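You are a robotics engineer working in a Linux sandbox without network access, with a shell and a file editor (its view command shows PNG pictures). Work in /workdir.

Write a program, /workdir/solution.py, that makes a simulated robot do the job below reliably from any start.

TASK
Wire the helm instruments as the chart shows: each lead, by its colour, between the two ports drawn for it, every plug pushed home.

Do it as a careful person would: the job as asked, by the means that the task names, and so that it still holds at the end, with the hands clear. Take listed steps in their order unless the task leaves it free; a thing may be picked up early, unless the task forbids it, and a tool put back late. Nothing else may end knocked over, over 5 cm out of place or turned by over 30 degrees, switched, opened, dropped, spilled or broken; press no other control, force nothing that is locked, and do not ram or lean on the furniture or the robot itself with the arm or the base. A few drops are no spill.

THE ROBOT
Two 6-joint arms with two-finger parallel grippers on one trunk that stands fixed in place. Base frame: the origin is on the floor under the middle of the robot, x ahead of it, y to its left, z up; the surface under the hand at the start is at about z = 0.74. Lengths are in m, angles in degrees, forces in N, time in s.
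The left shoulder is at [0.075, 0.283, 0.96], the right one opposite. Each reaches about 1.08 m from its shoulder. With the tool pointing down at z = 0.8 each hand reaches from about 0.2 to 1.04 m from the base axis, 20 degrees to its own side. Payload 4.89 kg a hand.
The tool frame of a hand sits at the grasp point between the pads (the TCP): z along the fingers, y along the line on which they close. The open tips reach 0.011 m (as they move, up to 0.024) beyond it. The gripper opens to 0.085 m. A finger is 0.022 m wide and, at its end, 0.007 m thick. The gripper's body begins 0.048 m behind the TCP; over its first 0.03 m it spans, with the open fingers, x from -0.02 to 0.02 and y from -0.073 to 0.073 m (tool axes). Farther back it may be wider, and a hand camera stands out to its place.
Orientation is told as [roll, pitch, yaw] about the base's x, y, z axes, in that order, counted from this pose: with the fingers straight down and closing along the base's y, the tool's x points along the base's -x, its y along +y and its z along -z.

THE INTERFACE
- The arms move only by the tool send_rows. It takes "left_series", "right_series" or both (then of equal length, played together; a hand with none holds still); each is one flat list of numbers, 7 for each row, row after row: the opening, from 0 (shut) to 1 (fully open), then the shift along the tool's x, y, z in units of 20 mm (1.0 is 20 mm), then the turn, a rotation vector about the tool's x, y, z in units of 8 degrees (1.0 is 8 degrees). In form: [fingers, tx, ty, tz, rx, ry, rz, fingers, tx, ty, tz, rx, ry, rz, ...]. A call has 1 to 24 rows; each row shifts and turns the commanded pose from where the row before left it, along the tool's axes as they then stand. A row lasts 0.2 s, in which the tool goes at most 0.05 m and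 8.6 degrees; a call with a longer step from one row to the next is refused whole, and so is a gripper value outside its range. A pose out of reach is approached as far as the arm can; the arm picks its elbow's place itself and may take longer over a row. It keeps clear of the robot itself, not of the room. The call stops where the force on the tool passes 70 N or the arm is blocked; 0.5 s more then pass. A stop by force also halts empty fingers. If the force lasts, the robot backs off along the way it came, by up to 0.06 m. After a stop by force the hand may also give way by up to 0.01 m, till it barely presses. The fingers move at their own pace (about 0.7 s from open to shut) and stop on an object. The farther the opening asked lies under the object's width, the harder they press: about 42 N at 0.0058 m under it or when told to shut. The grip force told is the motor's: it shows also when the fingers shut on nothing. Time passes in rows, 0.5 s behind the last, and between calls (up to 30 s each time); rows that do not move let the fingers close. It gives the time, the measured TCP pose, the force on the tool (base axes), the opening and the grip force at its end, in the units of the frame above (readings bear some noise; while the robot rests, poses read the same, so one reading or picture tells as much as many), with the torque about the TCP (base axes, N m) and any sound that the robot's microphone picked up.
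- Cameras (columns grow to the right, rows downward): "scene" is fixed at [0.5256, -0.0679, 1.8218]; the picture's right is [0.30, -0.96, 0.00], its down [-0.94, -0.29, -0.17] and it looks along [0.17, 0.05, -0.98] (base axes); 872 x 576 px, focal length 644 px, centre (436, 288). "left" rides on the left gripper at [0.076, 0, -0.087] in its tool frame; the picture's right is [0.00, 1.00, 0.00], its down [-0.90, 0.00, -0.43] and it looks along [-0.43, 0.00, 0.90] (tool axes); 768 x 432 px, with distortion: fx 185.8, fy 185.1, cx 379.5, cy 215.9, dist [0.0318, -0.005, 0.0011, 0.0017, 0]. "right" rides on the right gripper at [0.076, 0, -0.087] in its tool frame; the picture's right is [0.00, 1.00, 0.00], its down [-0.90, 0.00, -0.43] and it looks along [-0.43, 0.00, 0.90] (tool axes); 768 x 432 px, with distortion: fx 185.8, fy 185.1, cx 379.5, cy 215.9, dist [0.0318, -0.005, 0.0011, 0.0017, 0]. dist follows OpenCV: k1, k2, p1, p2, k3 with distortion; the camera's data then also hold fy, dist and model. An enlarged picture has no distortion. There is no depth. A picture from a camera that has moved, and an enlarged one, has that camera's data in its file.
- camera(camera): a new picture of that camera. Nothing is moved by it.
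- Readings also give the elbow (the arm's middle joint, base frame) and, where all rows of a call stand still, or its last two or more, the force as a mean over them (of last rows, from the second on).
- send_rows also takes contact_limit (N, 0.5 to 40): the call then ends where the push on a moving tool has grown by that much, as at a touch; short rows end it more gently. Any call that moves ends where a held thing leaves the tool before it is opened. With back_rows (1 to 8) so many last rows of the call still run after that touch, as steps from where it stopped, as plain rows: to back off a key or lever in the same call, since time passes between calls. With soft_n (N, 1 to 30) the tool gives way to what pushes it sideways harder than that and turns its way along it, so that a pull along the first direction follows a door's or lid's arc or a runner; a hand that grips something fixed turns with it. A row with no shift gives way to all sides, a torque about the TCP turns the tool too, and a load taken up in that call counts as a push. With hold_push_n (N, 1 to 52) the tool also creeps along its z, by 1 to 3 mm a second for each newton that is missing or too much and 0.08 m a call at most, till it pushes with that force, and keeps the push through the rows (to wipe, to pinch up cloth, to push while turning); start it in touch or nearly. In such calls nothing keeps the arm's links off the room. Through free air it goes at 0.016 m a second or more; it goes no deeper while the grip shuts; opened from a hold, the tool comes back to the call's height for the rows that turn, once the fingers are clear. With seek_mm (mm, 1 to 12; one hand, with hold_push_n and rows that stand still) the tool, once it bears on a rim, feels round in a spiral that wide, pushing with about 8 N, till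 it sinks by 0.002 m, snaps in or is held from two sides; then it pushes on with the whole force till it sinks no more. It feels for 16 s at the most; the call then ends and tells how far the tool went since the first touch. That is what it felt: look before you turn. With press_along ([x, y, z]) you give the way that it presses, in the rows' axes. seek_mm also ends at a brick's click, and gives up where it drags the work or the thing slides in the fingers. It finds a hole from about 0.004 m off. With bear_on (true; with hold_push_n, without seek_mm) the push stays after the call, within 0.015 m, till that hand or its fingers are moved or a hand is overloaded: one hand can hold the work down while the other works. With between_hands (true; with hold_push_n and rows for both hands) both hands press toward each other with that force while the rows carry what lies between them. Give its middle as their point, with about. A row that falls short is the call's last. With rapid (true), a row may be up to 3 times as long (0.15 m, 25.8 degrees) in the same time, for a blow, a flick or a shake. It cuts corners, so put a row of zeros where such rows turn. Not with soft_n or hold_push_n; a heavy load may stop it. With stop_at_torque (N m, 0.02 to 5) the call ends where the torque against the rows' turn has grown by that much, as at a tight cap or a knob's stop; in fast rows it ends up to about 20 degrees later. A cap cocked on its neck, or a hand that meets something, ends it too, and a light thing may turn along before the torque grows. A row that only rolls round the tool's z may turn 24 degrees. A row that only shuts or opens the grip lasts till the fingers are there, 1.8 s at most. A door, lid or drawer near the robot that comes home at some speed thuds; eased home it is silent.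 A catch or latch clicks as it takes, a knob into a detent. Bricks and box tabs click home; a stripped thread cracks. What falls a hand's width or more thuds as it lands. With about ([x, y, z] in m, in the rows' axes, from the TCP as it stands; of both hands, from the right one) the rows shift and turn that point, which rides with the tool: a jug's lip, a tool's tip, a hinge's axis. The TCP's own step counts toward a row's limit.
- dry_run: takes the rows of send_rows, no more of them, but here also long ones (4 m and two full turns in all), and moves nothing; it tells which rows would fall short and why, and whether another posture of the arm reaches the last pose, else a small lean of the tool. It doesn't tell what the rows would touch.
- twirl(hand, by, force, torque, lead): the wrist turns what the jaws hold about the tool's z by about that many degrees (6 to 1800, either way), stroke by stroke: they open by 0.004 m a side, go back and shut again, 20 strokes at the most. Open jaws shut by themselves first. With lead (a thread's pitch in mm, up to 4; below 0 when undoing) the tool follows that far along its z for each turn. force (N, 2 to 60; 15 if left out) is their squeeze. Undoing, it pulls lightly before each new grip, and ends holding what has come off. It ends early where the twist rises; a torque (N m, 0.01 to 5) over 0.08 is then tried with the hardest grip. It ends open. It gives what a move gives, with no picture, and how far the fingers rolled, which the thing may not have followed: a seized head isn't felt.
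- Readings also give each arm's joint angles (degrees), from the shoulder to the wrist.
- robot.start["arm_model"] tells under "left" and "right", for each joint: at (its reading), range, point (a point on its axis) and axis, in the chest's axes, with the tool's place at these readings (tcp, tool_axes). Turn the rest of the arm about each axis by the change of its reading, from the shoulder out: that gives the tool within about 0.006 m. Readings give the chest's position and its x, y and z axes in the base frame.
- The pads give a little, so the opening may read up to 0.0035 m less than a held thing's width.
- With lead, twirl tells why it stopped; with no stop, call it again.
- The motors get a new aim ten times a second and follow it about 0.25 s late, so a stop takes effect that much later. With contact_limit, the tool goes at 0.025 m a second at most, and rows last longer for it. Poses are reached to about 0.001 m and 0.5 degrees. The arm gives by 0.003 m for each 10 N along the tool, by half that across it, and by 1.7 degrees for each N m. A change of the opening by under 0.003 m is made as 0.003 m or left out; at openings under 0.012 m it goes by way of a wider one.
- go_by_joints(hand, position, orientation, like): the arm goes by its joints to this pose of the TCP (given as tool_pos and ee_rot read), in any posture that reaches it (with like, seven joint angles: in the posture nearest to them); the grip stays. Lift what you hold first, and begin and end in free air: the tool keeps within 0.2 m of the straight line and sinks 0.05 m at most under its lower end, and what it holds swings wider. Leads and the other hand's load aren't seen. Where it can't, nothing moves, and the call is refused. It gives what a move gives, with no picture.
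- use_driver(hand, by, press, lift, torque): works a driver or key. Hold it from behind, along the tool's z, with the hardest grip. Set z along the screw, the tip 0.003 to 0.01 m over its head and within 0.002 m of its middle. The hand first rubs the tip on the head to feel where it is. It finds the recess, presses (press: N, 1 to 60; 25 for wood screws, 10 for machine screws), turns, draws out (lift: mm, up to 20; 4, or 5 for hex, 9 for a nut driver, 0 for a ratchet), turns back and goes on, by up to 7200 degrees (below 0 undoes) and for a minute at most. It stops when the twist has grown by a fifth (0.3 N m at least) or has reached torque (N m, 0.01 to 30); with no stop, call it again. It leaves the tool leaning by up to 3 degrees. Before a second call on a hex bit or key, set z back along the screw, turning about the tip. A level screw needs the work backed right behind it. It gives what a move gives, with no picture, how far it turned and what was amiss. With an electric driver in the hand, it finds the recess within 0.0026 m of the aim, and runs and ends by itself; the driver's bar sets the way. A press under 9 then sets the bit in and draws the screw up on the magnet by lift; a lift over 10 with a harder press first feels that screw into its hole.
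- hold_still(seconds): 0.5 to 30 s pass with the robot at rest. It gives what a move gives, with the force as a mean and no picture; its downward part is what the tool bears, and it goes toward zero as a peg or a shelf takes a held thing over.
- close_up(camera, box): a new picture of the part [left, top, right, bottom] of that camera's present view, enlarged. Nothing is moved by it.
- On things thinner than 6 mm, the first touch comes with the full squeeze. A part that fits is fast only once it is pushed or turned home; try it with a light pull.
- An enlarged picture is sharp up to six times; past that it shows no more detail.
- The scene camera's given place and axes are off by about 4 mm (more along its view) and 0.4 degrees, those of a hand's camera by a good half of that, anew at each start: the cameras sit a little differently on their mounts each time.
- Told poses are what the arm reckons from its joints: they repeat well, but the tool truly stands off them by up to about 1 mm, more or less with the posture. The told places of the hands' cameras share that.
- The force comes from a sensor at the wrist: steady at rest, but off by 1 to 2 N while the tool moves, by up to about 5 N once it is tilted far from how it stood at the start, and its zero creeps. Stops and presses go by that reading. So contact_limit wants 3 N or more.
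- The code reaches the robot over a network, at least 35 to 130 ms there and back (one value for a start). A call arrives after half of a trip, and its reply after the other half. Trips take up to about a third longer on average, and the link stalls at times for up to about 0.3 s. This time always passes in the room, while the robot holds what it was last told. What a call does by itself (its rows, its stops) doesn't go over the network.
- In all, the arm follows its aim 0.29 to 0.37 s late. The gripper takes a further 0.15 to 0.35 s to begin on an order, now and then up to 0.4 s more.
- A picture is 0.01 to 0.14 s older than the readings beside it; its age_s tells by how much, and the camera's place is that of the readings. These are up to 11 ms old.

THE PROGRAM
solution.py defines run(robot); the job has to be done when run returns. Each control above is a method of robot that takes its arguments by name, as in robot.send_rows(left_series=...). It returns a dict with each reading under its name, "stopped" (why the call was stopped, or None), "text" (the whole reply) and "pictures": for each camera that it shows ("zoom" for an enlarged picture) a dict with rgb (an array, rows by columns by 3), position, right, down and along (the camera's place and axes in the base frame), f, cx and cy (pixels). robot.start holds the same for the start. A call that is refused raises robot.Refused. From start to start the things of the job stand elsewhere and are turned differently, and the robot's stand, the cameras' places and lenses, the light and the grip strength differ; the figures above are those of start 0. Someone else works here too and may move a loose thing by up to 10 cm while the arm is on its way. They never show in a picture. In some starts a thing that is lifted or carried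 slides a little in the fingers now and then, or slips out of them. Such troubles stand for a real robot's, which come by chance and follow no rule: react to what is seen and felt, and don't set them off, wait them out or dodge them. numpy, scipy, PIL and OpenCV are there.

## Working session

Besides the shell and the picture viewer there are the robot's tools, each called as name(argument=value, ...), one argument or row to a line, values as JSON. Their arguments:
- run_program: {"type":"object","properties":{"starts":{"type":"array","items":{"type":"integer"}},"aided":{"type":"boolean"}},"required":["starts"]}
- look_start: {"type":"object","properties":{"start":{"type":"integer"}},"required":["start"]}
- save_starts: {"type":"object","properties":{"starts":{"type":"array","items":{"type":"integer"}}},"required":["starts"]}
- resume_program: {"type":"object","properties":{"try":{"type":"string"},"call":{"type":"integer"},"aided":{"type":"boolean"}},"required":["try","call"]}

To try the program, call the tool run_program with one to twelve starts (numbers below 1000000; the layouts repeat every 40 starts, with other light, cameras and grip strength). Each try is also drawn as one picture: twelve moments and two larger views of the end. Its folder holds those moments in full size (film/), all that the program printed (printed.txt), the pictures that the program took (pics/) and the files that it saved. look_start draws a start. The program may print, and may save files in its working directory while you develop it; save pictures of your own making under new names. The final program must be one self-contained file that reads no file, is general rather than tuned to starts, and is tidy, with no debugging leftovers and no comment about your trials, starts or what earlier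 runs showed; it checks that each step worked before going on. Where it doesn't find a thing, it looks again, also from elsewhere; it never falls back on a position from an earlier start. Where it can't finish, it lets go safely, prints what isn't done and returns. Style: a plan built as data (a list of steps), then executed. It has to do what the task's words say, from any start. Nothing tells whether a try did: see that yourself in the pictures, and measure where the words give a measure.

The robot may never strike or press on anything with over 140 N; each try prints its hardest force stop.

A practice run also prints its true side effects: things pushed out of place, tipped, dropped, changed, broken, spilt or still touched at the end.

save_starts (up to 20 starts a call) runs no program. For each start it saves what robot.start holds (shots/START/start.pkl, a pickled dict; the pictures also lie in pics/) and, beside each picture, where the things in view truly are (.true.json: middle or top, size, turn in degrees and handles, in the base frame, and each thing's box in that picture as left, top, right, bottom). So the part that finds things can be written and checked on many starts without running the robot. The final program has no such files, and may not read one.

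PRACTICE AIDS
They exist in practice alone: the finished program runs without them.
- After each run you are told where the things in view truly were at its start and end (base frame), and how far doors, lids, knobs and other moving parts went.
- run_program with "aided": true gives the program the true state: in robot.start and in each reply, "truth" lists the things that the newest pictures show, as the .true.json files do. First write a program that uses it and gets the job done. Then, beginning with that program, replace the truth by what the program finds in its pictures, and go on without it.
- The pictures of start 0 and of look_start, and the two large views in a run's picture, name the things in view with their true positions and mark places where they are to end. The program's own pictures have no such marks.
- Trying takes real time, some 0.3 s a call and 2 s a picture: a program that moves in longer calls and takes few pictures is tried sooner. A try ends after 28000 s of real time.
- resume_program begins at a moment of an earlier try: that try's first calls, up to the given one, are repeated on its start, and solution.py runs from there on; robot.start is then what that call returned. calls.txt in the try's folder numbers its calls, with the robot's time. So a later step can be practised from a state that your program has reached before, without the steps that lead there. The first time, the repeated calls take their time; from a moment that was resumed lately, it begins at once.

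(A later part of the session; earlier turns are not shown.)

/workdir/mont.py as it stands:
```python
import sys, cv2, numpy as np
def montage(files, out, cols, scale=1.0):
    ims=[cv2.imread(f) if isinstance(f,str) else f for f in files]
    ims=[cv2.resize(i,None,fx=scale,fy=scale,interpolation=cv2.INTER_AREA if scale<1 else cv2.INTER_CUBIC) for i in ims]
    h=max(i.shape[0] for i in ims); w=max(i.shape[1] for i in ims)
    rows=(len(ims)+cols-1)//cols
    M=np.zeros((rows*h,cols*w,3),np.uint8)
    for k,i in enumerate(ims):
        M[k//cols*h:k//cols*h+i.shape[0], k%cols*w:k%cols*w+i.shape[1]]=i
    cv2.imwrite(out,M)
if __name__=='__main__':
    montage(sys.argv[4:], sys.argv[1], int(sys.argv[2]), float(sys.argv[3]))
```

```bash
cd /workdir; python3 - <<'E'
import json,pickle,numpy as np
for s in range(40):
    st=pickle.load(open(f'shots/{s}/start.pkl','rb'))
    th={}
    for c in ['scene','left','right']:
        for t in json.load(open(f'shots/{s}/pics/000_{c}.true.json'))['things']:
            th[(t['name'],tuple(t['centre']))]=t
    P=[(k[0].split()[0],k[1],t.get('yaw')) for k,t in th.items() if 'plug' in k[0]]
    oth=set(k[0] for k in th if 'instrument' not in k[0])
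    r=[p for p in P if p[0]=='red']; g=[p for p in P if p[0]=='green']
    sc=st['pictures']['scene']
    print(s,r[0][1],r[1][1],r[0][2],g[0][1],oth,'L',st['left_tool_pos'],'R',st['right_tool_pos'],st['left_ee_rot'][2], sc['position'].round(2),sc['f'],st['pictures']['left']['f'])
E
python3 mont.py tmp/m4.png 4 0.55 shots/{19,20,21,22,23,24,25,26,27,28,29,30,31,32,33,34,35,36,37,38}/pics/000_scene.png
```

```text
0 (0.618, 0.239, 0.76) (0.613, -0.33, 0.76) 1.0 (0.755, 0.347, 0.76) set() L [0.5711, 0.3399, 1.1143] R [0.5398, -0.1516, 1.1494] 0.0 [ 0.53 -0.07  1.82] 644.4 185.8
1 (0.666, 0.253, 0.76) (0.672, -0.316, 0.76) 2.0 (0.8, 0.364, 0.76) set() L [0.6091, 0.2564, 1.1414] R [0.6038, -0.1531, 1.0639] 0.0 [0.56 0.33 1.77] 718.2 185.8
2 (0.659, 0.123, 0.76) (0.665, -0.446, 0.76) 2.0 (0.794, 0.234, 0.76) set() L [0.5484, 0.1177, 1.0739] R [0.5055, -0.2415, 1.0955] 0.0 [ 0.47 -0.67  1.59] 626.6 185.8
3 (0.568, 0.278, 0.76) (0.57, -0.291, 0.76) 1.0 (0.703, 0.389, 0.76) set() L [0.6746, 0.3658, 1.0725] R [0.5461, -0.1295, 1.0843] 0.0 [0.47 0.16 1.82] 687.8 185.8
4 (0.629, 0.224, 0.76) (0.63, -0.345, 0.76) 1.0 (0.765, 0.334, 0.76) set() L [0.6214, 0.2719, 1.1095] R [0.4923, -0.2674, 1.131] -0.1 [ 0.34 -0.    1.78] 750.3 185.8
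5 (0.668, 0.15, 0.76) (0.677, -0.419, 0.76) 2.0 (0.802, 0.262, 0.76) set() L [0.519, 0.2122, 1.1356] R [0.6108, -0.3371, 1.1324] 0.0 [-0.   -0.01  1.51] 329.9 185.8
6 (0.661, 0.173, 0.76) (0.672, -0.396, 0.76) 2.0 (0.795, 0.285, 0.76) set() L [0.5459, 0.1285, 1.0764] R [0.6381, -0.3781, 1.1275] 0.1 [0.56 0.45 1.66] 703.2 185.8
7 (0.509, 0.309, 0.76) (0.508, -0.26, 0.76) 1.0 (0.645, 0.418, 0.76) set() L [0.6734, 0.4431, 1.0856] R [0.6003, -0.1743, 1.1078] -0.1 [0.43 0.11 1.82] 587.8 185.8
8 (0.558, 0.254, 0.76) (0.569, -0.315, 0.76) 2.0 (0.691, 0.366, 0.76) set() L [0.4864, 0.2785, 1.0598] R [0.5222, -0.2017, 1.0678] 0.0 [0.39 0.06 1.81] 706.2 185.8
9 (0.514, 0.174, 0.76) (0.521, -0.395, 0.76) 2.0 (0.649, 0.286, 0.76) set() L [0.5354, 0.1659, 1.1429] R [0.6743, -0.4167, 1.089] 0.0 [ 0.29 -0.17  1.78] 687.4 185.8
10 (0.665, 0.21, 0.76) (0.667, -0.359, 0.76) 1.0 (0.799, 0.32, 0.76) set() L [0.5007, 0.2524, 1.0973] R [0.5955, -0.2375, 1.137] 0.0 [ 0.57 -0.32  1.77] 674.4 185.8
11 (0.517, 0.214, 0.76) (0.528, -0.355, 0.76) 2.0 (0.65, 0.326, 0.76) {'wiring chart'} L [0.5692, 0.2608, 1.1387] R [0.6359, -0.2439, 1.0501] 0.0 [ 0.25 -0.14  1.77] 752.0 185.8
12 (0.617, 0.157, 0.76) (0.625, -0.412, 0.76) 2.0 (0.751, 0.269, 0.76) set() L [0.5318, 0.1768, 1.047] R [0.5691, -0.3502, 1.0911] 0.0 [0.52 0.03 1.82] 721.2 185.8
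13 (0.622, 0.168, 0.76) (0.623, -0.401, 0.76) 1.0 (0.758, 0.278, 0.76) set() L [0.5742, 0.1815, 1.1236] R [0.5176, -0.2141, 1.0503] 0.0 [ 0.46 -0.29  1.78] 753.3 185.8
14 (0.611, 0.287, 0.76) (0.616, -0.282, 0.76) 2.0 (0.745, 0.398, 0.76) set() L [0.5618, 0.3873, 1.0451] R [0.542, -0.1441, 1.1328] -0.1 [0.4  0.76 1.92] 791.3 185.8
15 (0.668, 0.194, 0.76) (0.667, -0.375, 0.76) 1.0 (0.803, 0.304, 0.76) set() L [0.5772, 0.2269, 1.0431] R [0.6012, -0.3197, 1.0758] 0.0 [ 0.43 -0.71  1.95] 791.3 185.8
16 (0.509, 0.236, 0.76) (0.509, -0.333, 0.76) 1.0 (0.645, 0.346, 0.76) set() L [0.5821, 0.2086, 1.048] R [0.5681, -0.2205, 1.1346] 0.2 [0.3  0.05 1.79] 740.9 185.8
17 (0.571, 0.21, 0.76) (0.579, -0.359, 0.76) 2.0 (0.704, 0.322, 0.76) set() L [0.5371, 0.1609, 1.1014] R [0.59, -0.2278, 1.1208] 0.0 [ 0.33 -0.12  1.79] 726.2 185.8
18 (0.575, 0.218, 0.76) (0.569, -0.351, 0.76) 1.0 (0.711, 0.327, 0.76) set() L [0.6317, 0.283, 1.1192] R [0.5291, -0.1854, 1.117] 0.0 [-0.01  0.    1.5 ] 426.1 185.8
19 (0.56, 0.252, 0.76) (0.557, -0.316, 0.76) 1.0 (0.696, 0.362, 0.76) set() L [0.6023, 0.2346, 1.0846] R [0.5379, -0.1583, 1.1186] 0.0 [-0.01  0.01  1.5 ] 347.5 185.8
20 (0.566, 0.249, 0.76) (0.554, -0.32, 0.76) 0.0 (0.704, 0.356, 0.76) set() L [0.5471, 0.2685, 1.0856] R [0.6168, -0.1978, 1.0436] 0.0 [0.45 0.2  1.8 ] 791.3 185.8
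21 (0.662, 0.155, 0.76) (0.663, -0.414, 0.76) 1.0 (0.797, 0.265, 0.76) set() L [0.5981, 0.2672, 1.0901] R [0.6719, -0.3948, 1.0826] -0.1 [ 0.52 -0.08  1.81] 696.5 185.8
22 (0.615, 0.264, 0.76) (0.606, -0.305, 0.76) 0.0 (0.752, 0.371, 0.76) set() L [0.5563, 0.2901, 1.0841] R [0.5355, -0.1653, 1.0943] 0.0 [ 0.46 -0.25  1.76] 728.7 185.8
23 (0.61, 0.268, 0.76) (0.615, -0.301, 0.76) 2.0 (0.744, 0.379, 0.76) set() L [0.6256, 0.2429, 1.0891] R [0.522, -0.204, 1.1169] 0.0 [ 0.52 -0.04  1.82] 644.5 185.8
24 (0.659, 0.312, 0.76) (0.665, -0.257, 0.76) 2.0 (0.794, 0.424, 0.76) set() L [0.4899, 0.2719, 1.0834] R [0.6322, -0.2205, 1.0941] 0.0 [0.55 0.27 1.8 ] 748.2 185.8
25 (0.569, 0.223, 0.76) (0.577, -0.346, 0.76) 2.0 (0.703, 0.335, 0.76) set() L [0.5358, 0.1654, 1.1288] R [0.6129, -0.2419, 1.0627] 0.0 [ 0.44 -0.02  1.82] 681.7 185.8
26 (0.561, 0.209, 0.76) (0.555, -0.36, 0.76) 0.0 (0.698, 0.317, 0.76) set() L [0.6157, 0.303, 1.1491] R [0.6224, -0.2465, 1.043] 0.0 [0.47 0.09 1.81] 731.7 185.8
27 (0.579, 0.224, 0.76) (0.58, -0.345, 0.76) 1.0 (0.715, 0.334, 0.76) set() L [0.6785, 0.3574, 1.0695] R [0.6309, -0.2494, 1.1023] 0.0 [ 0.35 -0.    1.8 ] 706.2 185.8
28 (0.665, 0.245, 0.76) (0.677, -0.324, 0.76) 2.0 (0.798, 0.357, 0.76) set() L [0.6493, 0.3925, 1.1277] R [0.524, -0.1987, 1.0489] -0.1 [ 0.55 -0.21  1.79] 696.9 185.8
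29 (0.615, 0.121, 0.76) (0.624, -0.448, 0.76) 2.0 (0.749, 0.233, 0.76) set() L [0.5779, 0.1517, 1.0552] R [0.6001, -0.3011, 1.0812] 0.0 [ 0.47 -0.02  1.81] 718.1 185.8
30 (0.56, 0.268, 0.76) (0.572, -0.301, 0.76) 2.0 (0.693, 0.38, 0.76) set() L [0.6355, 0.4129, 1.0714] R [0.5357, -0.1655, 1.1255] -0.1 [0.45 0.19 1.8 ] 761.0 185.8
31 (0.668, 0.168, 0.76) (0.661, -0.401, 0.76) 0.0 (0.805, 0.276, 0.76) set() L [0.536, 0.1639, 1.1118] R [0.5132, -0.2254, 1.1505] -0.1 [ 0.41 -0.83  1.87] 791.3 185.8
32 (0.566, 0.134, 0.76) (0.579, -0.435, 0.76) 2.0 (0.699, 0.247, 0.76) set() L [0.546, 0.1267, 1.1405] R [0.5972, -0.3364, 1.1278] 0.0 [ 0.34 -0.25  1.78] 741.6 185.8
33 (0.668, 0.205, 0.76) (0.666, -0.364, 0.76) 1.0 (0.804, 0.314, 0.76) set() L [0.5831, 0.232, 1.1238] R [0.5325, -0.1747, 1.0512] 0.0 [ 0.57 -0.23  1.8 ] 699.3 185.8
34 (0.607, 0.223, 0.76) (0.616, -0.345, 0.76) 2.0 (0.741, 0.335, 0.76) set() L [0.6041, 0.2561, 1.0986] R [0.5343, -0.1702, 1.0578] 0.0 [ 0.52 -0.49  1.67] 644.6 185.8
35 (0.629, 0.124, 0.76) (0.63, -0.445, 0.76) 1.0 (0.765, 0.234, 0.76) set() L [0.5487, 0.1136, 1.1182] R [0.5564, -0.313, 1.0871] -0.1 [ 0.46 -0.32  1.79] 757.5 185.8
36 (0.612, 0.17, 0.76) (0.615, -0.399, 0.76) 1.0 (0.747, 0.28, 0.76) set() L [0.5446, 0.1331, 1.116] R [0.6658, -0.2743, 1.0494] -0.1 [0.49 0.42 1.67] 729.5 185.8
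37 (0.621, 0.328, 0.76) (0.615, -0.241, 0.76) 0.0 (0.758, 0.437, 0.76) set() L [0.5812, 0.3076, 1.1181] R [0.543, -0.1399, 1.0855] -0.1 [0.37 0.09 1.79] 746.9 185.8
38 (0.579, 0.124, 0.76) (0.58, -0.445, 0.76) 1.0 (0.715, 0.234, 0.76) set() L [0.5435, 0.1361, 1.0513] R [0.5394, -0.3209, 1.1037] 0.0 [ 0.46 -0.07  1.83] 646.0 185.8
39 (0.579, 0.124, 0.76) (0.581, -0.444, 0.76) 1.0 (0.715, 0.234, 0.76) set() L [0.545, 0.1295, 1.1446] R [0.5798, -0.4088, 1.0744] 0.1 [ 0.35 -0.18  1.8 ] 715.6 185.8
```

View /workdir/tmp/m4.png

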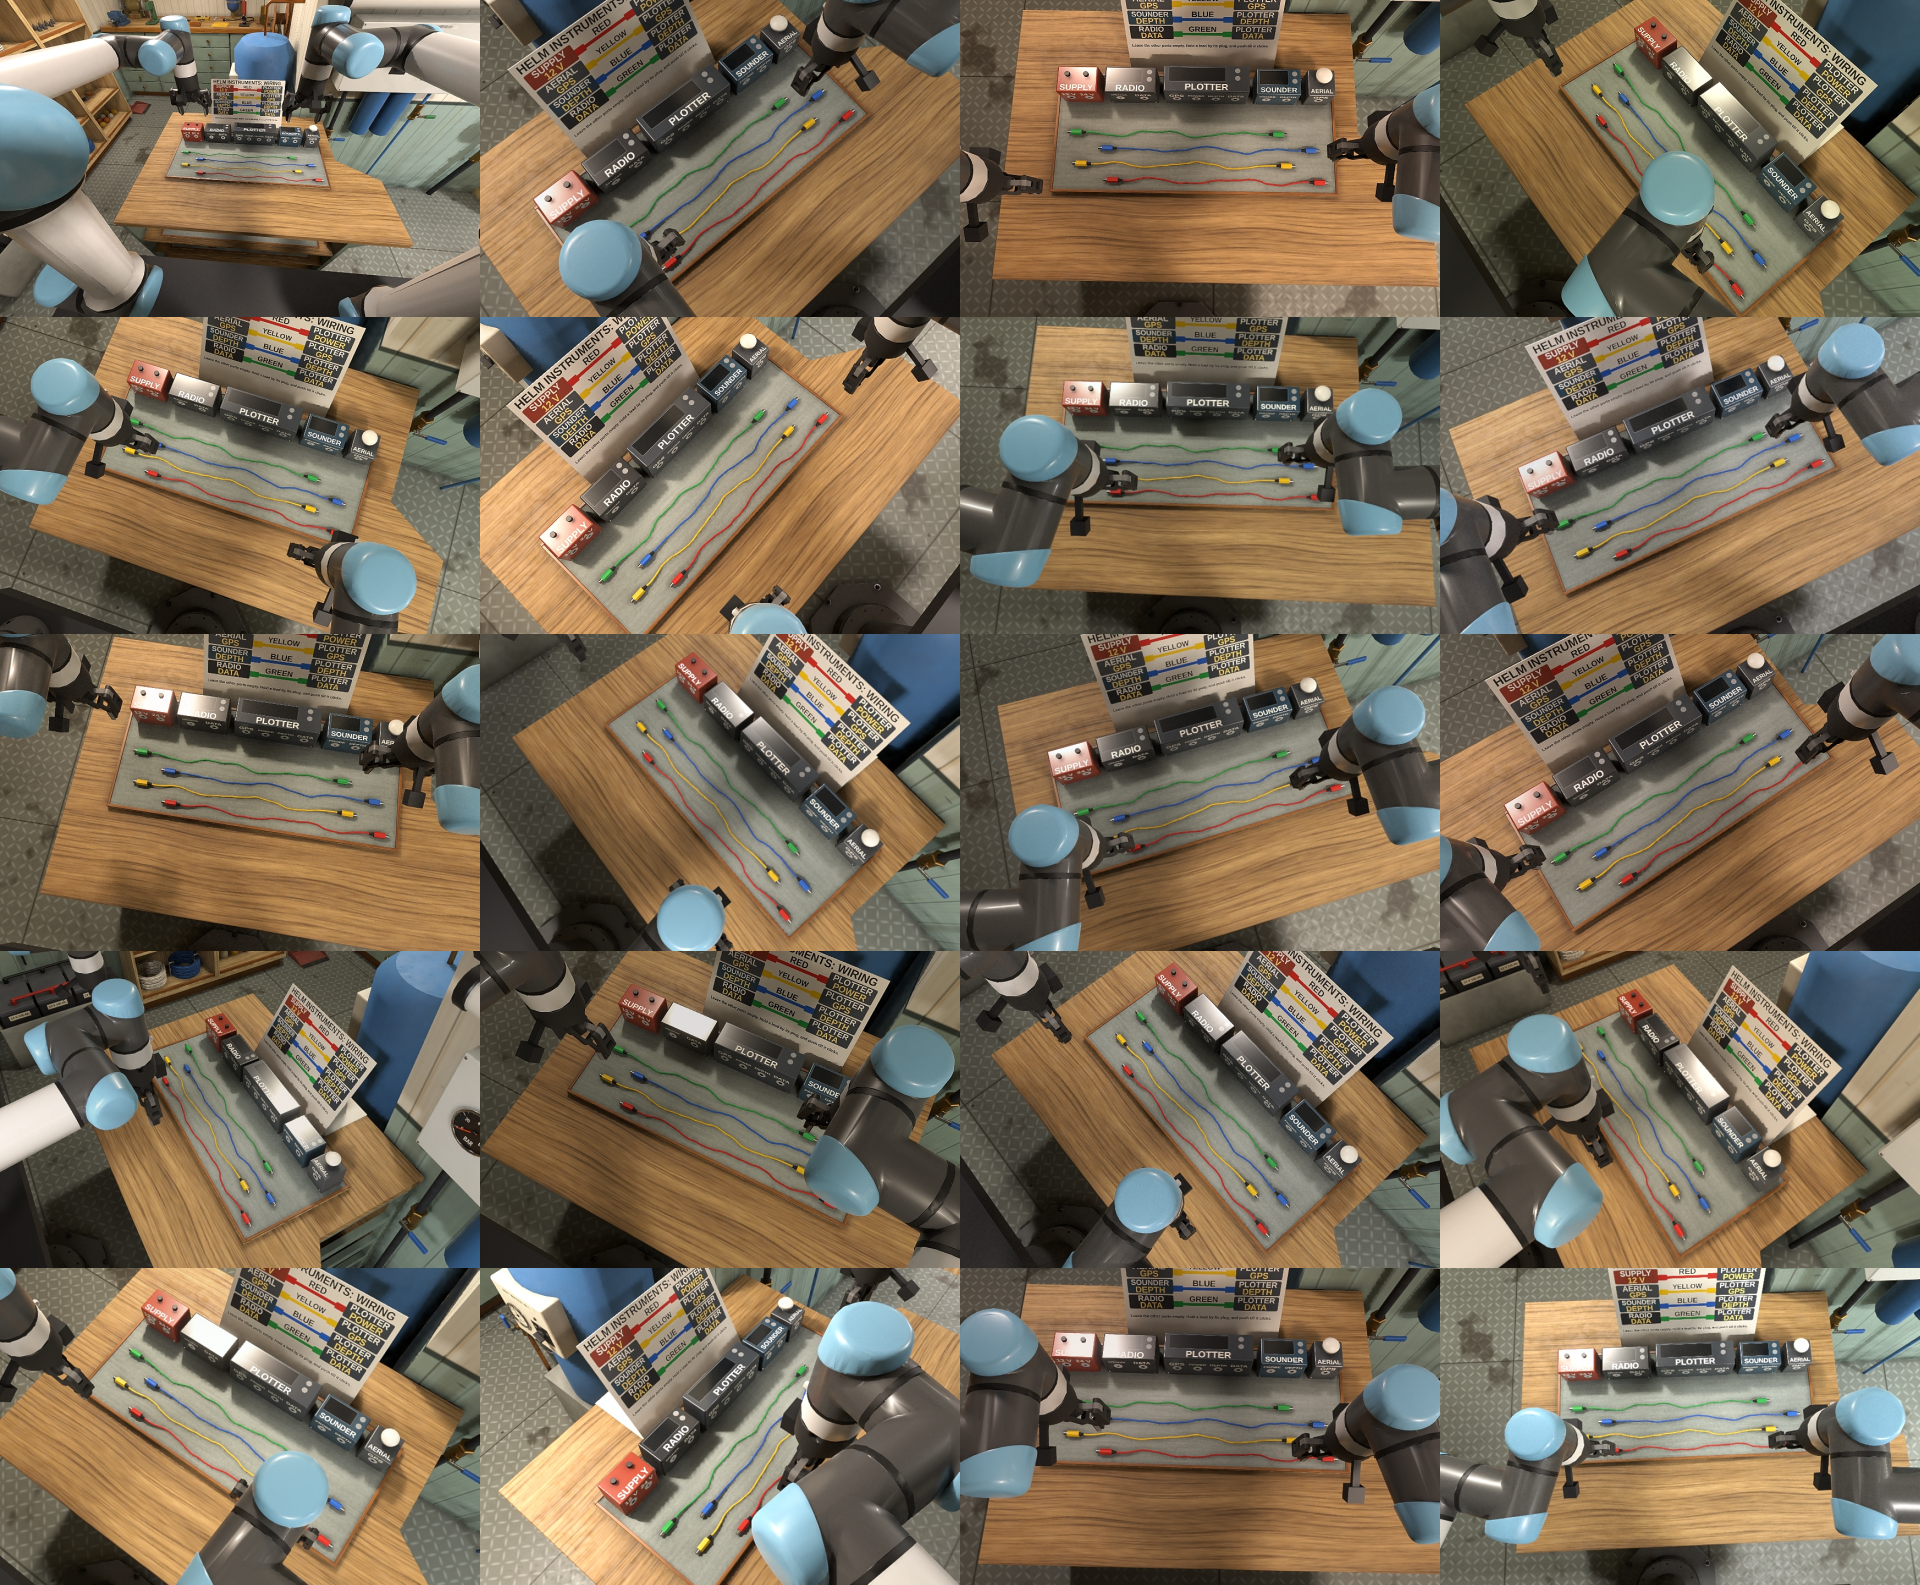

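```bash
cd /workdir; cat > base.py <<'E'
import numpy as np, cv2, pickle
from scipy.spatial.transform import Rotation as Rot
R0=np.diag([-1.,1.,-1.])
def ori(r=0,p=0,y=0): return Rot.from_euler('xyz',[r,p,y],degrees=True).as_matrix()@R0
class Bot:
    def __init__(s,robot):
        s.r=robot; s.last=robot.start; s.open={'left':1.,'right':1.}; s.log=[]
    def note(s,o):
        s.last={**s.last,**o}; return o
    def pose(s,h): return np.array(s.last[h+'_tool_pos']), ori(*s.last[h+'_ee_rot'])
    def rows(s,h,p,R,g,step=0.04,turn=8.0,n=None):
        p0,Rc=s.pose(h); p=np.array(p,float)
        rv=Rot.from_matrix(Rc.T@R).as_rotvec(degrees=True)
        n=n or int(max(1,np.ceil(np.linalg.norm(p-p0)/step),np.ceil(np.linalg.norm(rv)/turn)))
        dR=Rot.from_rotvec(rv/n,degrees=True).as_matrix(); out=[]
        for i in range(n):
            out.append([g,*(Rc.T@(p-p0)/n/0.02),*(rv/n/8)]); Rc=Rc@dR
        return out
    def send(s,h,rows,**k):
        for i in range(0,len(rows),24):
            o=s.note(s.r.send_rows(**{h+'_series':[float(x) for r in rows[i:i+24] for x in r]},**k))
            if o['stopped']: print('STOP',o['stopped']); break
        return o
    def go(s,h,p,R,g=None,step=0.04,n=None,**k):
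        if g is not None: s.open[h]=g
        return s.send(h,s.rows(h,p,R,s.open[h],step,n=n),**k)
    def grip(s,h,g):
        s.open[h]=g; return s.send(h,[[g,0,0,0,0,0,0]])
    def cam(s,c,tag=''):
        o=s.r.camera(camera=c); p=o['pictures'][c]; s.log.append((tag,c,p,s.pose(c) if c!='scene' else None)); return p
    def zoom(s,c,box,tag=''):
        o=s.r.close_up(camera=c,box=[int(b) for b in box]); p=o['pictures']['zoom']; s.log.append((tag,c,p,s.pose(c) if c!='scene' else None)); return p
    def save(s): pickle.dump(s.log,open('log.pkl','wb'))
E
cat base.py > solution.py; cat >> solution.py <<'E'
def run(robot):
    b=Bot(robot)
    print(robot.start.get('truth'))
    o=b.go('right',[0.5,-0.35,1.1],ori())
    print(o['text'], o.keys(), list(o['pictures']))
    b.go('left',[0.618,0.239,0.82],ori(0,0,90))
    b.cam('left','plug')
    z=b.zoom('left',[316,150,444,222],'plugz')
    print({k:(v if k!='rgb' else v.shape) for k,v in z.items()})
    z=b.zoom('left',[280,120,480,320],'plugz2')
    print({k:(v if k!='rgb' else v.shape) for k,v in z.items()})
    b.go('left',[0.70,0.05,0.90],ori(0,0,0))
    b.cam('left','front')
    b.go('left',[0.76,0.05,0.82],ori(0,-35,0))
    b.cam('left','front2')
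    b.zoom('left',[250,130,510,276],'frontz')
    b.zoom('left',[316,170,444,242],'frontz2')
    b.go('left',[0.76,0.30,0.82],ori(0,-35,0))
    b.cam('left','front3')
    b.zoom('left',[250,130,510,276],'frontz3')
    b.go('left',[0.6,0.35,1.0],ori())
    b.go('right',[0.76,-0.23,0.82],ori(0,-35,0))
    b.cam('right','front4')
    b.zoom('right',[250,130,510,276],'frontz4')
    b.go('right',[0.5,-0.35,1.1],ori())
    b.cam('scene','scene')
    b.save()
E
```

```text
(no output)
```

run_program(
  starts=[0],
  aided=true,
)

```text
start 0: the program ran to its end; ended at 23 s after 20 calls; force stops 0; side effects: none; picture: runs/003_start0/film.png
truly, at the start (base frame, m): red instrument lead middle [0.616, -0.046, 0.755]; red instrument plug middle [0.618, 0.239, 0.76], turned 1.0 degrees; red instrument plug middle [0.613, -0.33, 0.76], turned 1.0 degrees; yellow instrument lead middle [0.661, 0.044, 0.755]; yellow instrument plug middle [0.665, 0.328, 0.76], turned 0.0 degrees; yellow instrument plug middle [0.659, -0.241, 0.76], turned 0.0 degrees; blue instrument lead middle [0.705, -0.027, 0.755]; blue instrument plug middle [0.709, 0.258, 0.76], turned 0.0 degrees; blue instrument plug middle [0.703, -0.311, 0.76], turned 0.0 degrees; green instrument lead middle [0.752, 0.062, 0.755]; green instrument plug middle [0.755, 0.347, 0.76], turned 1.0 degrees; green instrument plug middle [0.749, -0.222, 0.76], turned 0.0 degrees
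truly, at the end (base frame, m): red instrument lead middle [0.616, -0.046, 0.755]; red instrument plug middle [0.618, 0.239, 0.76], turned 1.0 degrees; red instrument plug middle [0.613, -0.33, 0.76], turned 1.0 degrees; yellow instrument lead middle [0.661, 0.044, 0.755]; yellow instrument plug middle [0.665, 0.328, 0.76], turned 0.0 degrees; yellow instrument plug middle [0.659, -0.241, 0.76], turned 0.0 degrees; blue instrument lead middle [0.705, -0.027, 0.755]; blue instrument plug middle [0.709, 0.258, 0.76], turned 0.0 degrees; blue instrument plug middle [0.703, -0.311, 0.76], turned 0.0 degrees; green instrument lead middle [0.752, 0.062, 0.755]; green instrument plug middle [0.755, 0.347, 0.76], turned 1.0 degrees; green instrument plug middle [0.749, -0.222, 0.76], turned 0.0 degrees
nt plug', 'centre': [0.709, 0.258, 0.76], 'size': [0.016, 0.016, 0.053], 'yaw': 0.0, 'tilt': 90, 'foot_top_z': [0.751, 0.768]}, {'name': 'blue instrument plug', 'centre': [0.703, -0.311, 0.76], 'size': [0.016, 0.016, 0.053], 'yaw': 0.0, 'tilt': 90, 'foot_top_z': [0.751, 0.768]}, {'name': 'green instrument lead', 'centre': [0.752, 0.062, 0.755], 'corners': [[0.749, -0.197, 0.76], [0.755, 0.323, 0.76], [0.755, 0.323, 0.76], [0.749, -0.197, 0.76]], 'top_z': 0.76}, {'name': 'green instrument plug', 'centre': [0.755, 0.347, 0.76], 'size': [0.016, 0.016, 0.053], 'yaw': 1.0, 'tilt': 90, 'foot_top_z': [0.751, 0.768]}, {'name': 'green instrument plug', 'centre': [0.749, -0.222, 0.76], 'size': [0.016, 0.016, 0.053], 'yaw': 0.0, 'tilt': 90, 'foot_top_z': [0.751, 0.768]}]
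time_s: 2.0
left_tool_pos: [0.5712, 0.3398, 1.1144]
left_ee_rot: [0.0, 0.0, 0.0]
left_ft_force: [-0.2, 0.5, 0.2]
left_wrist_torque: [-0.08, -0.04, 0.0]
left_finger_gap: 0.0853
left_grip_force: 0.0
left_joint angles: [-6.1, 1.2, 0.0, 93.0, 94.2, 90.0, -6.1]
left_elbow: [0.0699, 0.414, 1.3849]
right_tool_pos: [0.4997, -0.3502, 1.0999]
right_ee_rot: [0.2, 0.0, 0.0]
right_ft_force: [-0.4, 0.4, 0.6]
right_wrist_torque: [-0.07, -0.04, 0.01]
right_finger_gap: 0.0853
right_grip_force: 0.1
right_joint angles: [-8.6, -8.9, 0.0, 104.4, 95.6, 89.8, -8.6]
right_elbow: [-0.0039, -0.403, 1.3799]
right joints allow a turn about the tool's z of: [180.0, -160.0]
chest position: [-0.0001, -0.0001, 0.96]
chest axes: [[1.0, -0.0001, 0.0], [0.0001, 1.0, 0.0], [0.0, 0.0, 1.0]] dict_keys(['stopped', 'text', 'time_s', 'left_tool_pos', 'left_ee_rot', 'left_ft_force', 'left_wrist_torque', 'left_finger_gap', 'left_grip_force', 'left_joint angles', 'left_elbow', 'right_tool_pos', 'right_ee_rot', 'right_ft_force', 'right_wrist_torque', 'right_finger_gap', 'right_grip_force', 'right_joint angles', 'right_elbow', "right joints allow a turn about the tool's z of", 'chest position', 'chest axes', 'truth', 'pictures']) []
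{'position': array([0.6191, 0.1643, 0.907 ]), 'right': array([-1.    , -0.0028,  0.0035]), 'down': array([-0.001 ,  0.9028,  0.43  ]), 'along': array([-0.0042,  0.43  , -0.9028]), 'f': 1118.4, 'cx': 381.5, 'cy': 397.8, 'age_s': 0.044, 'rgb': (435, 768, 3)}
{'position': array([0.6192, 0.1643, 0.907 ]), 'right': array([-1.    , -0.0026,  0.0035]), 'down': array([-9.000e-04,  9.028e-01,  4.300e-01]), 'along': array([-0.0042,  0.43  , -0.9028]), 'f': 406.2, 'cx': 383.5, 'cy': 209.1, 'age_s': 0.048, 'rgb': (435, 768, 3)}
```

```bash
cd /workdir; ls runs/003_start0 runs/003_start0/pics; cat runs/003_start0/calls.txt | cut -c1-200; python3 mont.py tmp/a.png 2 1 runs/003_start0/pics/0{0[1-9],1}*.png
```

```text
runs/003_start0:
calls.txt
film
film.png
log.pkl
pics
printed.txt
solution.py

runs/003_start0/pics:
000_left.json
000_left.png
000_right.json
000_right.png
000_scene.json
000_scene.png
004_left.json
004_left.png
005_zoom.json
005_zoom.png
006_zoom.json
006_zoom.png
008_left.json
008_left.png
011_left.json
011_left.png
012_zoom.json
012_zoom.png
013_zoom.json
013_zoom.png
015_left.json
015_left.png
016_zoom.json
016_zoom.png
020_right.json
020_right.png
021_zoom.json
021_zoom.png
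024_scene.json
024_scene.png
1 2.0 s send_rows
2 5.2 s send_rows
3 5.5 s camera
4 5.7 s close_up
5 5.9 s close_up
6 9.1 s send_rows
7 9.3 s camera
8 11.1 s send_rows
9 11.2 s camera
10 11.4 s close_up
11 11.6 s close_up
12 13.8 s send_rows
13 13.9 s camera
14 14.1 s close_up
15 16.4 s send_rows
16 19.4 s send_rows
17 19.6 s camera
18 19.8 s close_up
19 23.0 s send_rows
20 23.1 s camera
```

View /workdir/tmp/a.png

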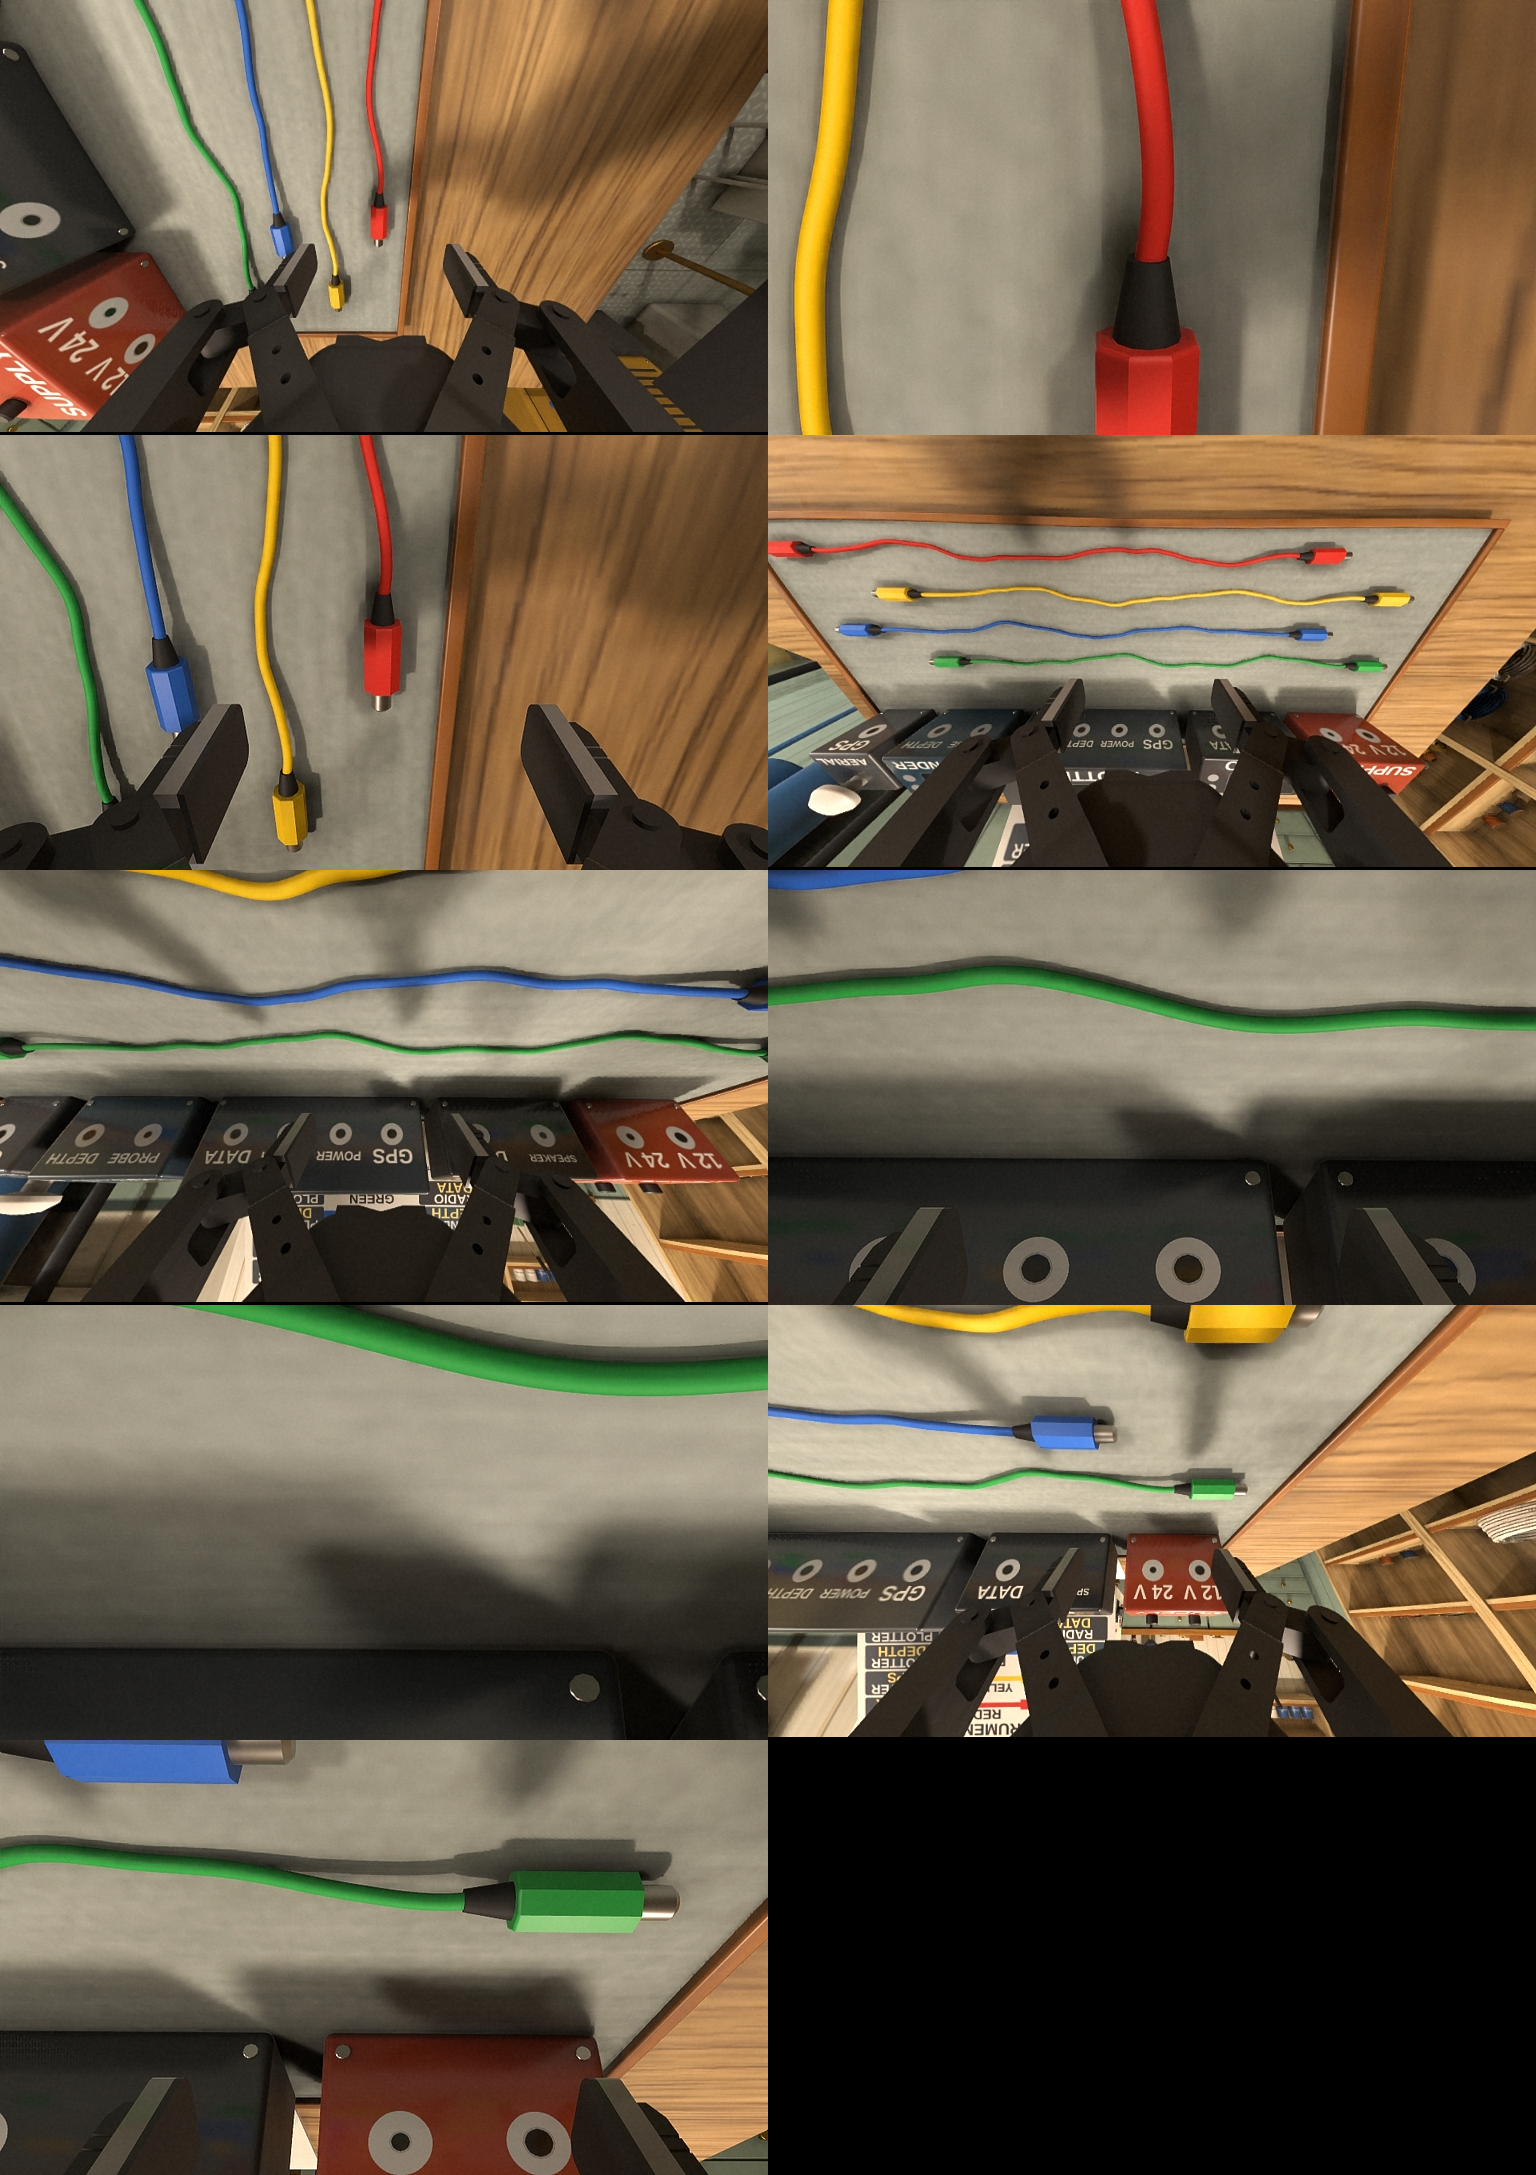

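```bash
cd /workdir; cat > geo.py <<'E'
import numpy as np, cv2, pickle, json
def axes(p): return np.array([p['right'],p['down'],p['along']],float)
def project(p,X):
    X=np.asarray(X,float); c=(X-p['position'])@axes(p).T
    x=c[...,0]/c[...,2]; y=c[...,1]/c[...,2]
    if p.get('dist') is not None:
        k1,k2,p1,p2,k3=p['dist']; r2=x*x+y*y; k=1+r2*(k1+r2*(k2+r2*k3))
        x,y=x*k+2*p1*x*y+p2*(r2+2*x*x), y*k+p1*(r2+2*y*y)+2*p2*x*y
    return np.stack([p['f']*x+p['cx'],p.get('fy',p['f'])*y+p['cy']],-1)
def ray(p,uv):
    uv=np.asarray(uv,float).reshape(-1,2)
    K=np.array([[p['f'],0,p['cx']],[0,p.get('fy',p['f']),p['cy']],[0,0,1]])
    n=cv2.undistortPointsIter(uv[:,None],K,np.array(p.get('dist',np.zeros(5)),float),None,None,(3,30,1e-8))[:,0]
    d=np.c_[n,np.ones(len(n))]@axes(p); return d/np.linalg.norm(d,axis=1)[:,None]
def tri(obs):
    A=np.zeros((3,3)); b=np.zeros(3)
    for p,uv in obs:
        d=ray(p,uv)[0]; M=np.eye(3)-np.outer(d,d); A+=M; b+=M@p['position']
    return np.linalg.solve(A,b)
def rect(p,o,u,v,w,h,res):
    a,b=np.meshgrid((np.arange(int(w/res))+.5)*res-w/2,(np.arange(int(h/res))+.5)*res-h/2)
    X=np.array(o)+a[...,None]*np.array(u)+b[...,None]*np.array(v)
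    m=project(p,X).astype(np.float32)
    return cv2.remap(p['rgb'],m[...,0],m[...,1],cv2.INTER_LINEAR)
def wr(f,rgb): cv2.imwrite(f,np.ascontiguousarray(rgb[...,::-1]))
E
python3 - <<'E'
from geo import *
from base import *
L=pickle.load(open('runs/003_start0/log.pkl','rb')); D={l[0]:l[2] for l in L}
print(tri([(D['front'],(1157-768,730-435)),(D['front2'],(391,1134-870))]))
print(tri([(D['front'],(1157-768,730-435)),(D['frontz'],(1188-768,1268-870))]))
print(tri([(D['front3'],(909-768,1570-1305)),(D['frontz'],(1188-768,1268-870))]))
for l in L:
    if l[3]: 
        p,R=l[3]; print(l[0],(R.T@(l[2]['position']-p)).round(4),(axes(l[2])@R).round(3).tolist())
x=0.868
out=[rect(D[k],[x,0.0,0.79],[0,-1,0],[0,0,-1],0.85,0.12,0.0005) for k in ['front','front2','front3','front4','scene']]
wr('tmp/a.png',np.vstack(out))
E
```

```text
[0.83916739 0.06283332 0.79693842]
[0.83994217 0.06322654 0.79623382]
[0.83870032 0.06308966 0.79639735]
plug [ 0.0747 -0.0008 -0.0873] [[-0.0, 1.0, -0.0], [-0.903, -0.0, -0.43], [-0.43, -0.0, 0.903]]
plugz [ 0.0746 -0.0007 -0.0874] [[-0.001, 1.0, -0.0], [-0.903, -0.001, -0.43], [-0.43, -0.0, 0.903]]
plugz2 [ 0.0746 -0.0008 -0.0874] [[-0.001, 1.0, -0.0], [-0.903, -0.001, -0.43], [-0.43, -0.0, 0.903]]
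front [ 0.0751  0.0006 -0.0869] [[0.001, 1.0, 0.001], [-0.903, 0.002, -0.429], [-0.429, -0.0, 0.903]]
front2 [ 0.076   0.0011 -0.086 ] [[-0.0, 1.0, -0.0], [-0.902, -0.0, -0.431], [-0.431, 0.0, 0.902]]
frontz [ 0.0761  0.001  -0.086 ] [[-0.0, 1.0, -0.001], [-0.902, -0.001, -0.432], [-0.432, 0.0, 0.902]]
frontz2 [ 0.0762  0.0011 -0.0861] [[-0.0, 1.0, -0.001], [-0.902, -0.001, -0.432], [-0.432, 0.0, 0.902]]
front3 [ 0.075   0.0008 -0.0868] [[0.0, 1.0, -0.001], [-0.903, -0.0, -0.429], [-0.429, 0.001, 0.903]]
frontz3 [ 0.075   0.0006 -0.0868] [[0.0, 1.0, -0.002], [-0.904, -0.0, -0.428], [-0.428, 0.002, 0.904]]
front4 [ 0.0756  0.0007 -0.0871] [[-0.0, 1.0, -0.001], [-0.903, -0.001, -0.43], [-0.43, 0.001, 0.903]]
frontz4 [ 0.0762  0.0007 -0.0867] [[-0.001, 1.0, -0.001], [-0.903, -0.001, -0.43], [-0.43, 0.001, 0.903]]
```

View /workdir/tmp/a.png

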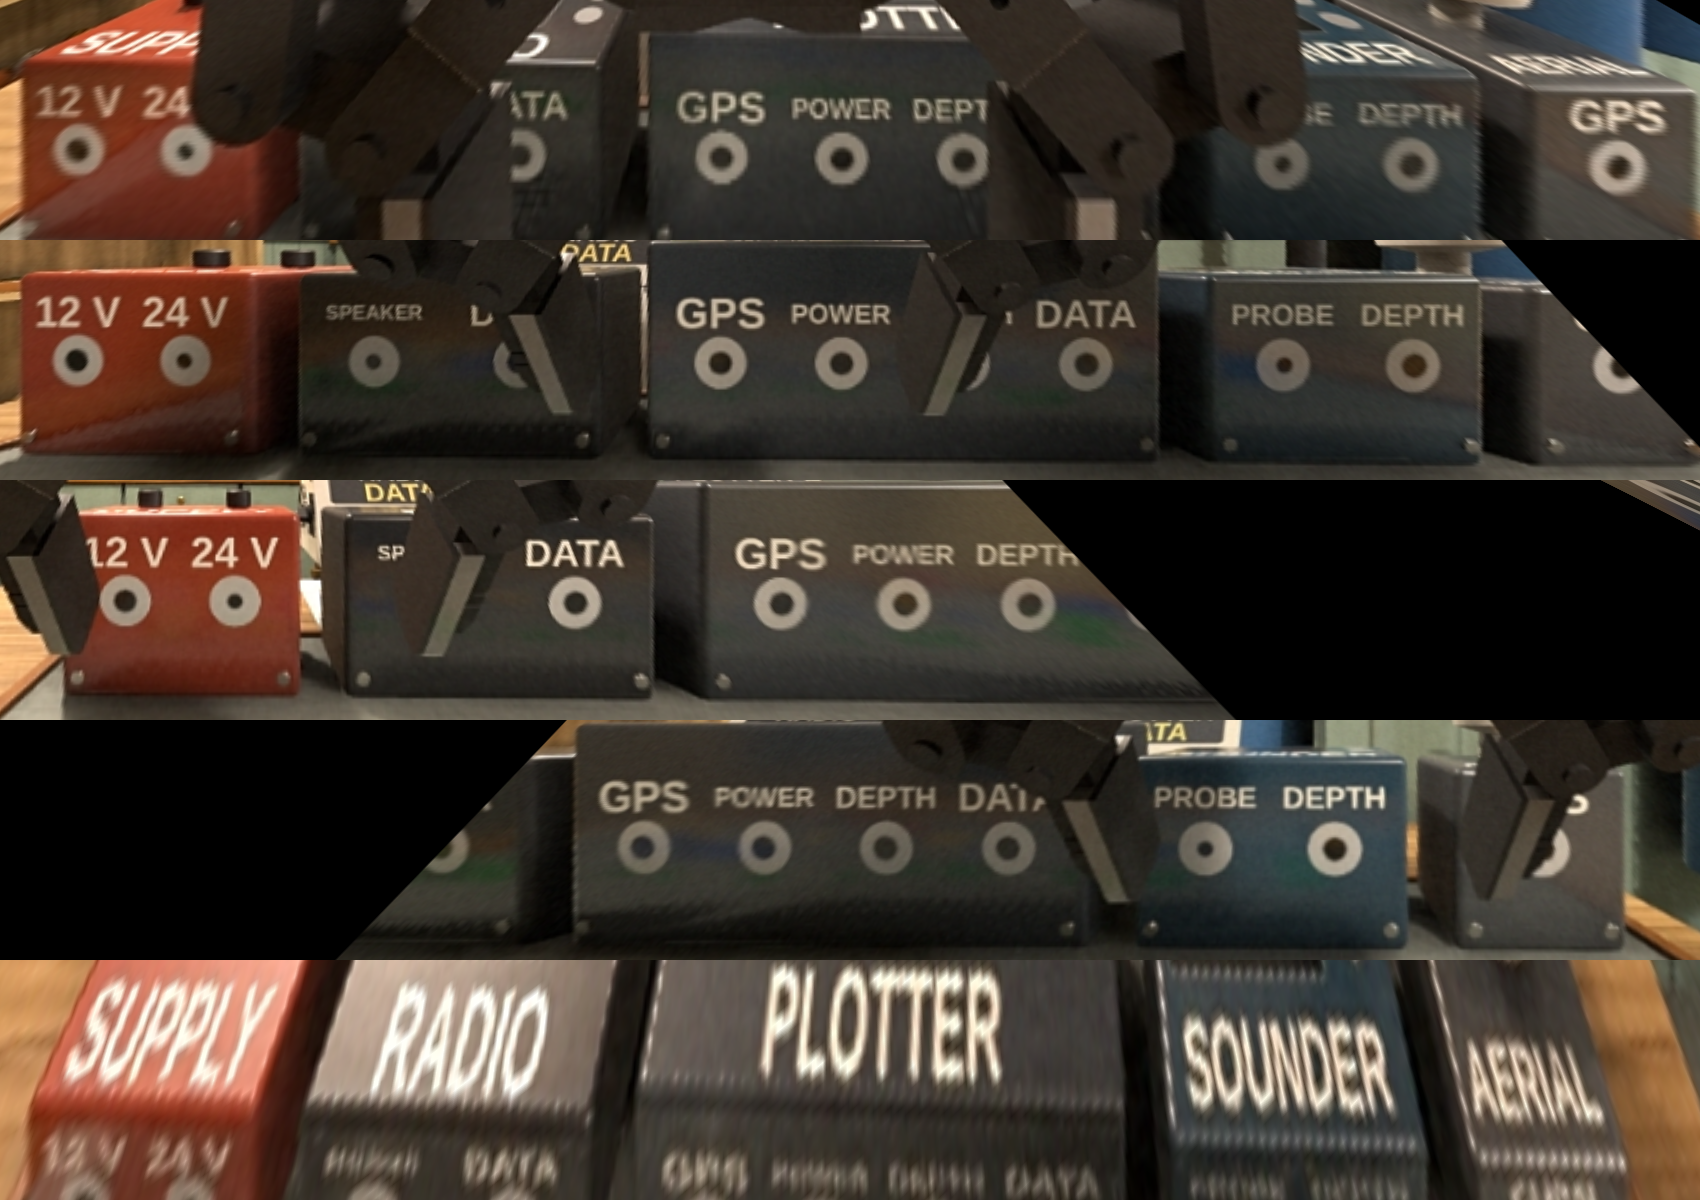

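```bash
cd /workdir; python3 - <<'E'
from geo import *
from base import *
L=pickle.load(open('runs/003_start0/log.pkl','rb')); D={l[0]:l[2] for l in L}
a=np.radians(-0.55); u=np.array([np.sin(a),-np.cos(a),0])
print(u)
o=np.array([0.8385,0.0,0.79])
out=[rect(D[k],o,u,[0,0,-1],0.80,0.10,0.0005) for k in ['front2','front3','front4']]
im=np.vstack(out).copy()
for x in range(0,1600,100): im[:,x]=(im[:,x]*0.5+np.array([0,127,0])).astype(np.uint8)
z=rect(D['frontz3'],[0.755,0.347,0.76],[0,1,0],[1,0,0],0.08,0.03,0.0001)
z2=rect(D['plugz2'],[0.618,0.239,0.76],[0,1,0],[1,0,0],0.08,0.03,0.0001)
zz=np.hstack([z,z2]).copy()
for x in range(0,1600,50): zz[:,x]=(zz[:,x]*0.5+np.array([0,0,127])).astype(np.uint8)
wr('tmp/a.png',np.vstack([im,zz[:,:im.shape[1]]]))
E
```

```text
[-0.00959916 -0.99995393  0.        ]
```

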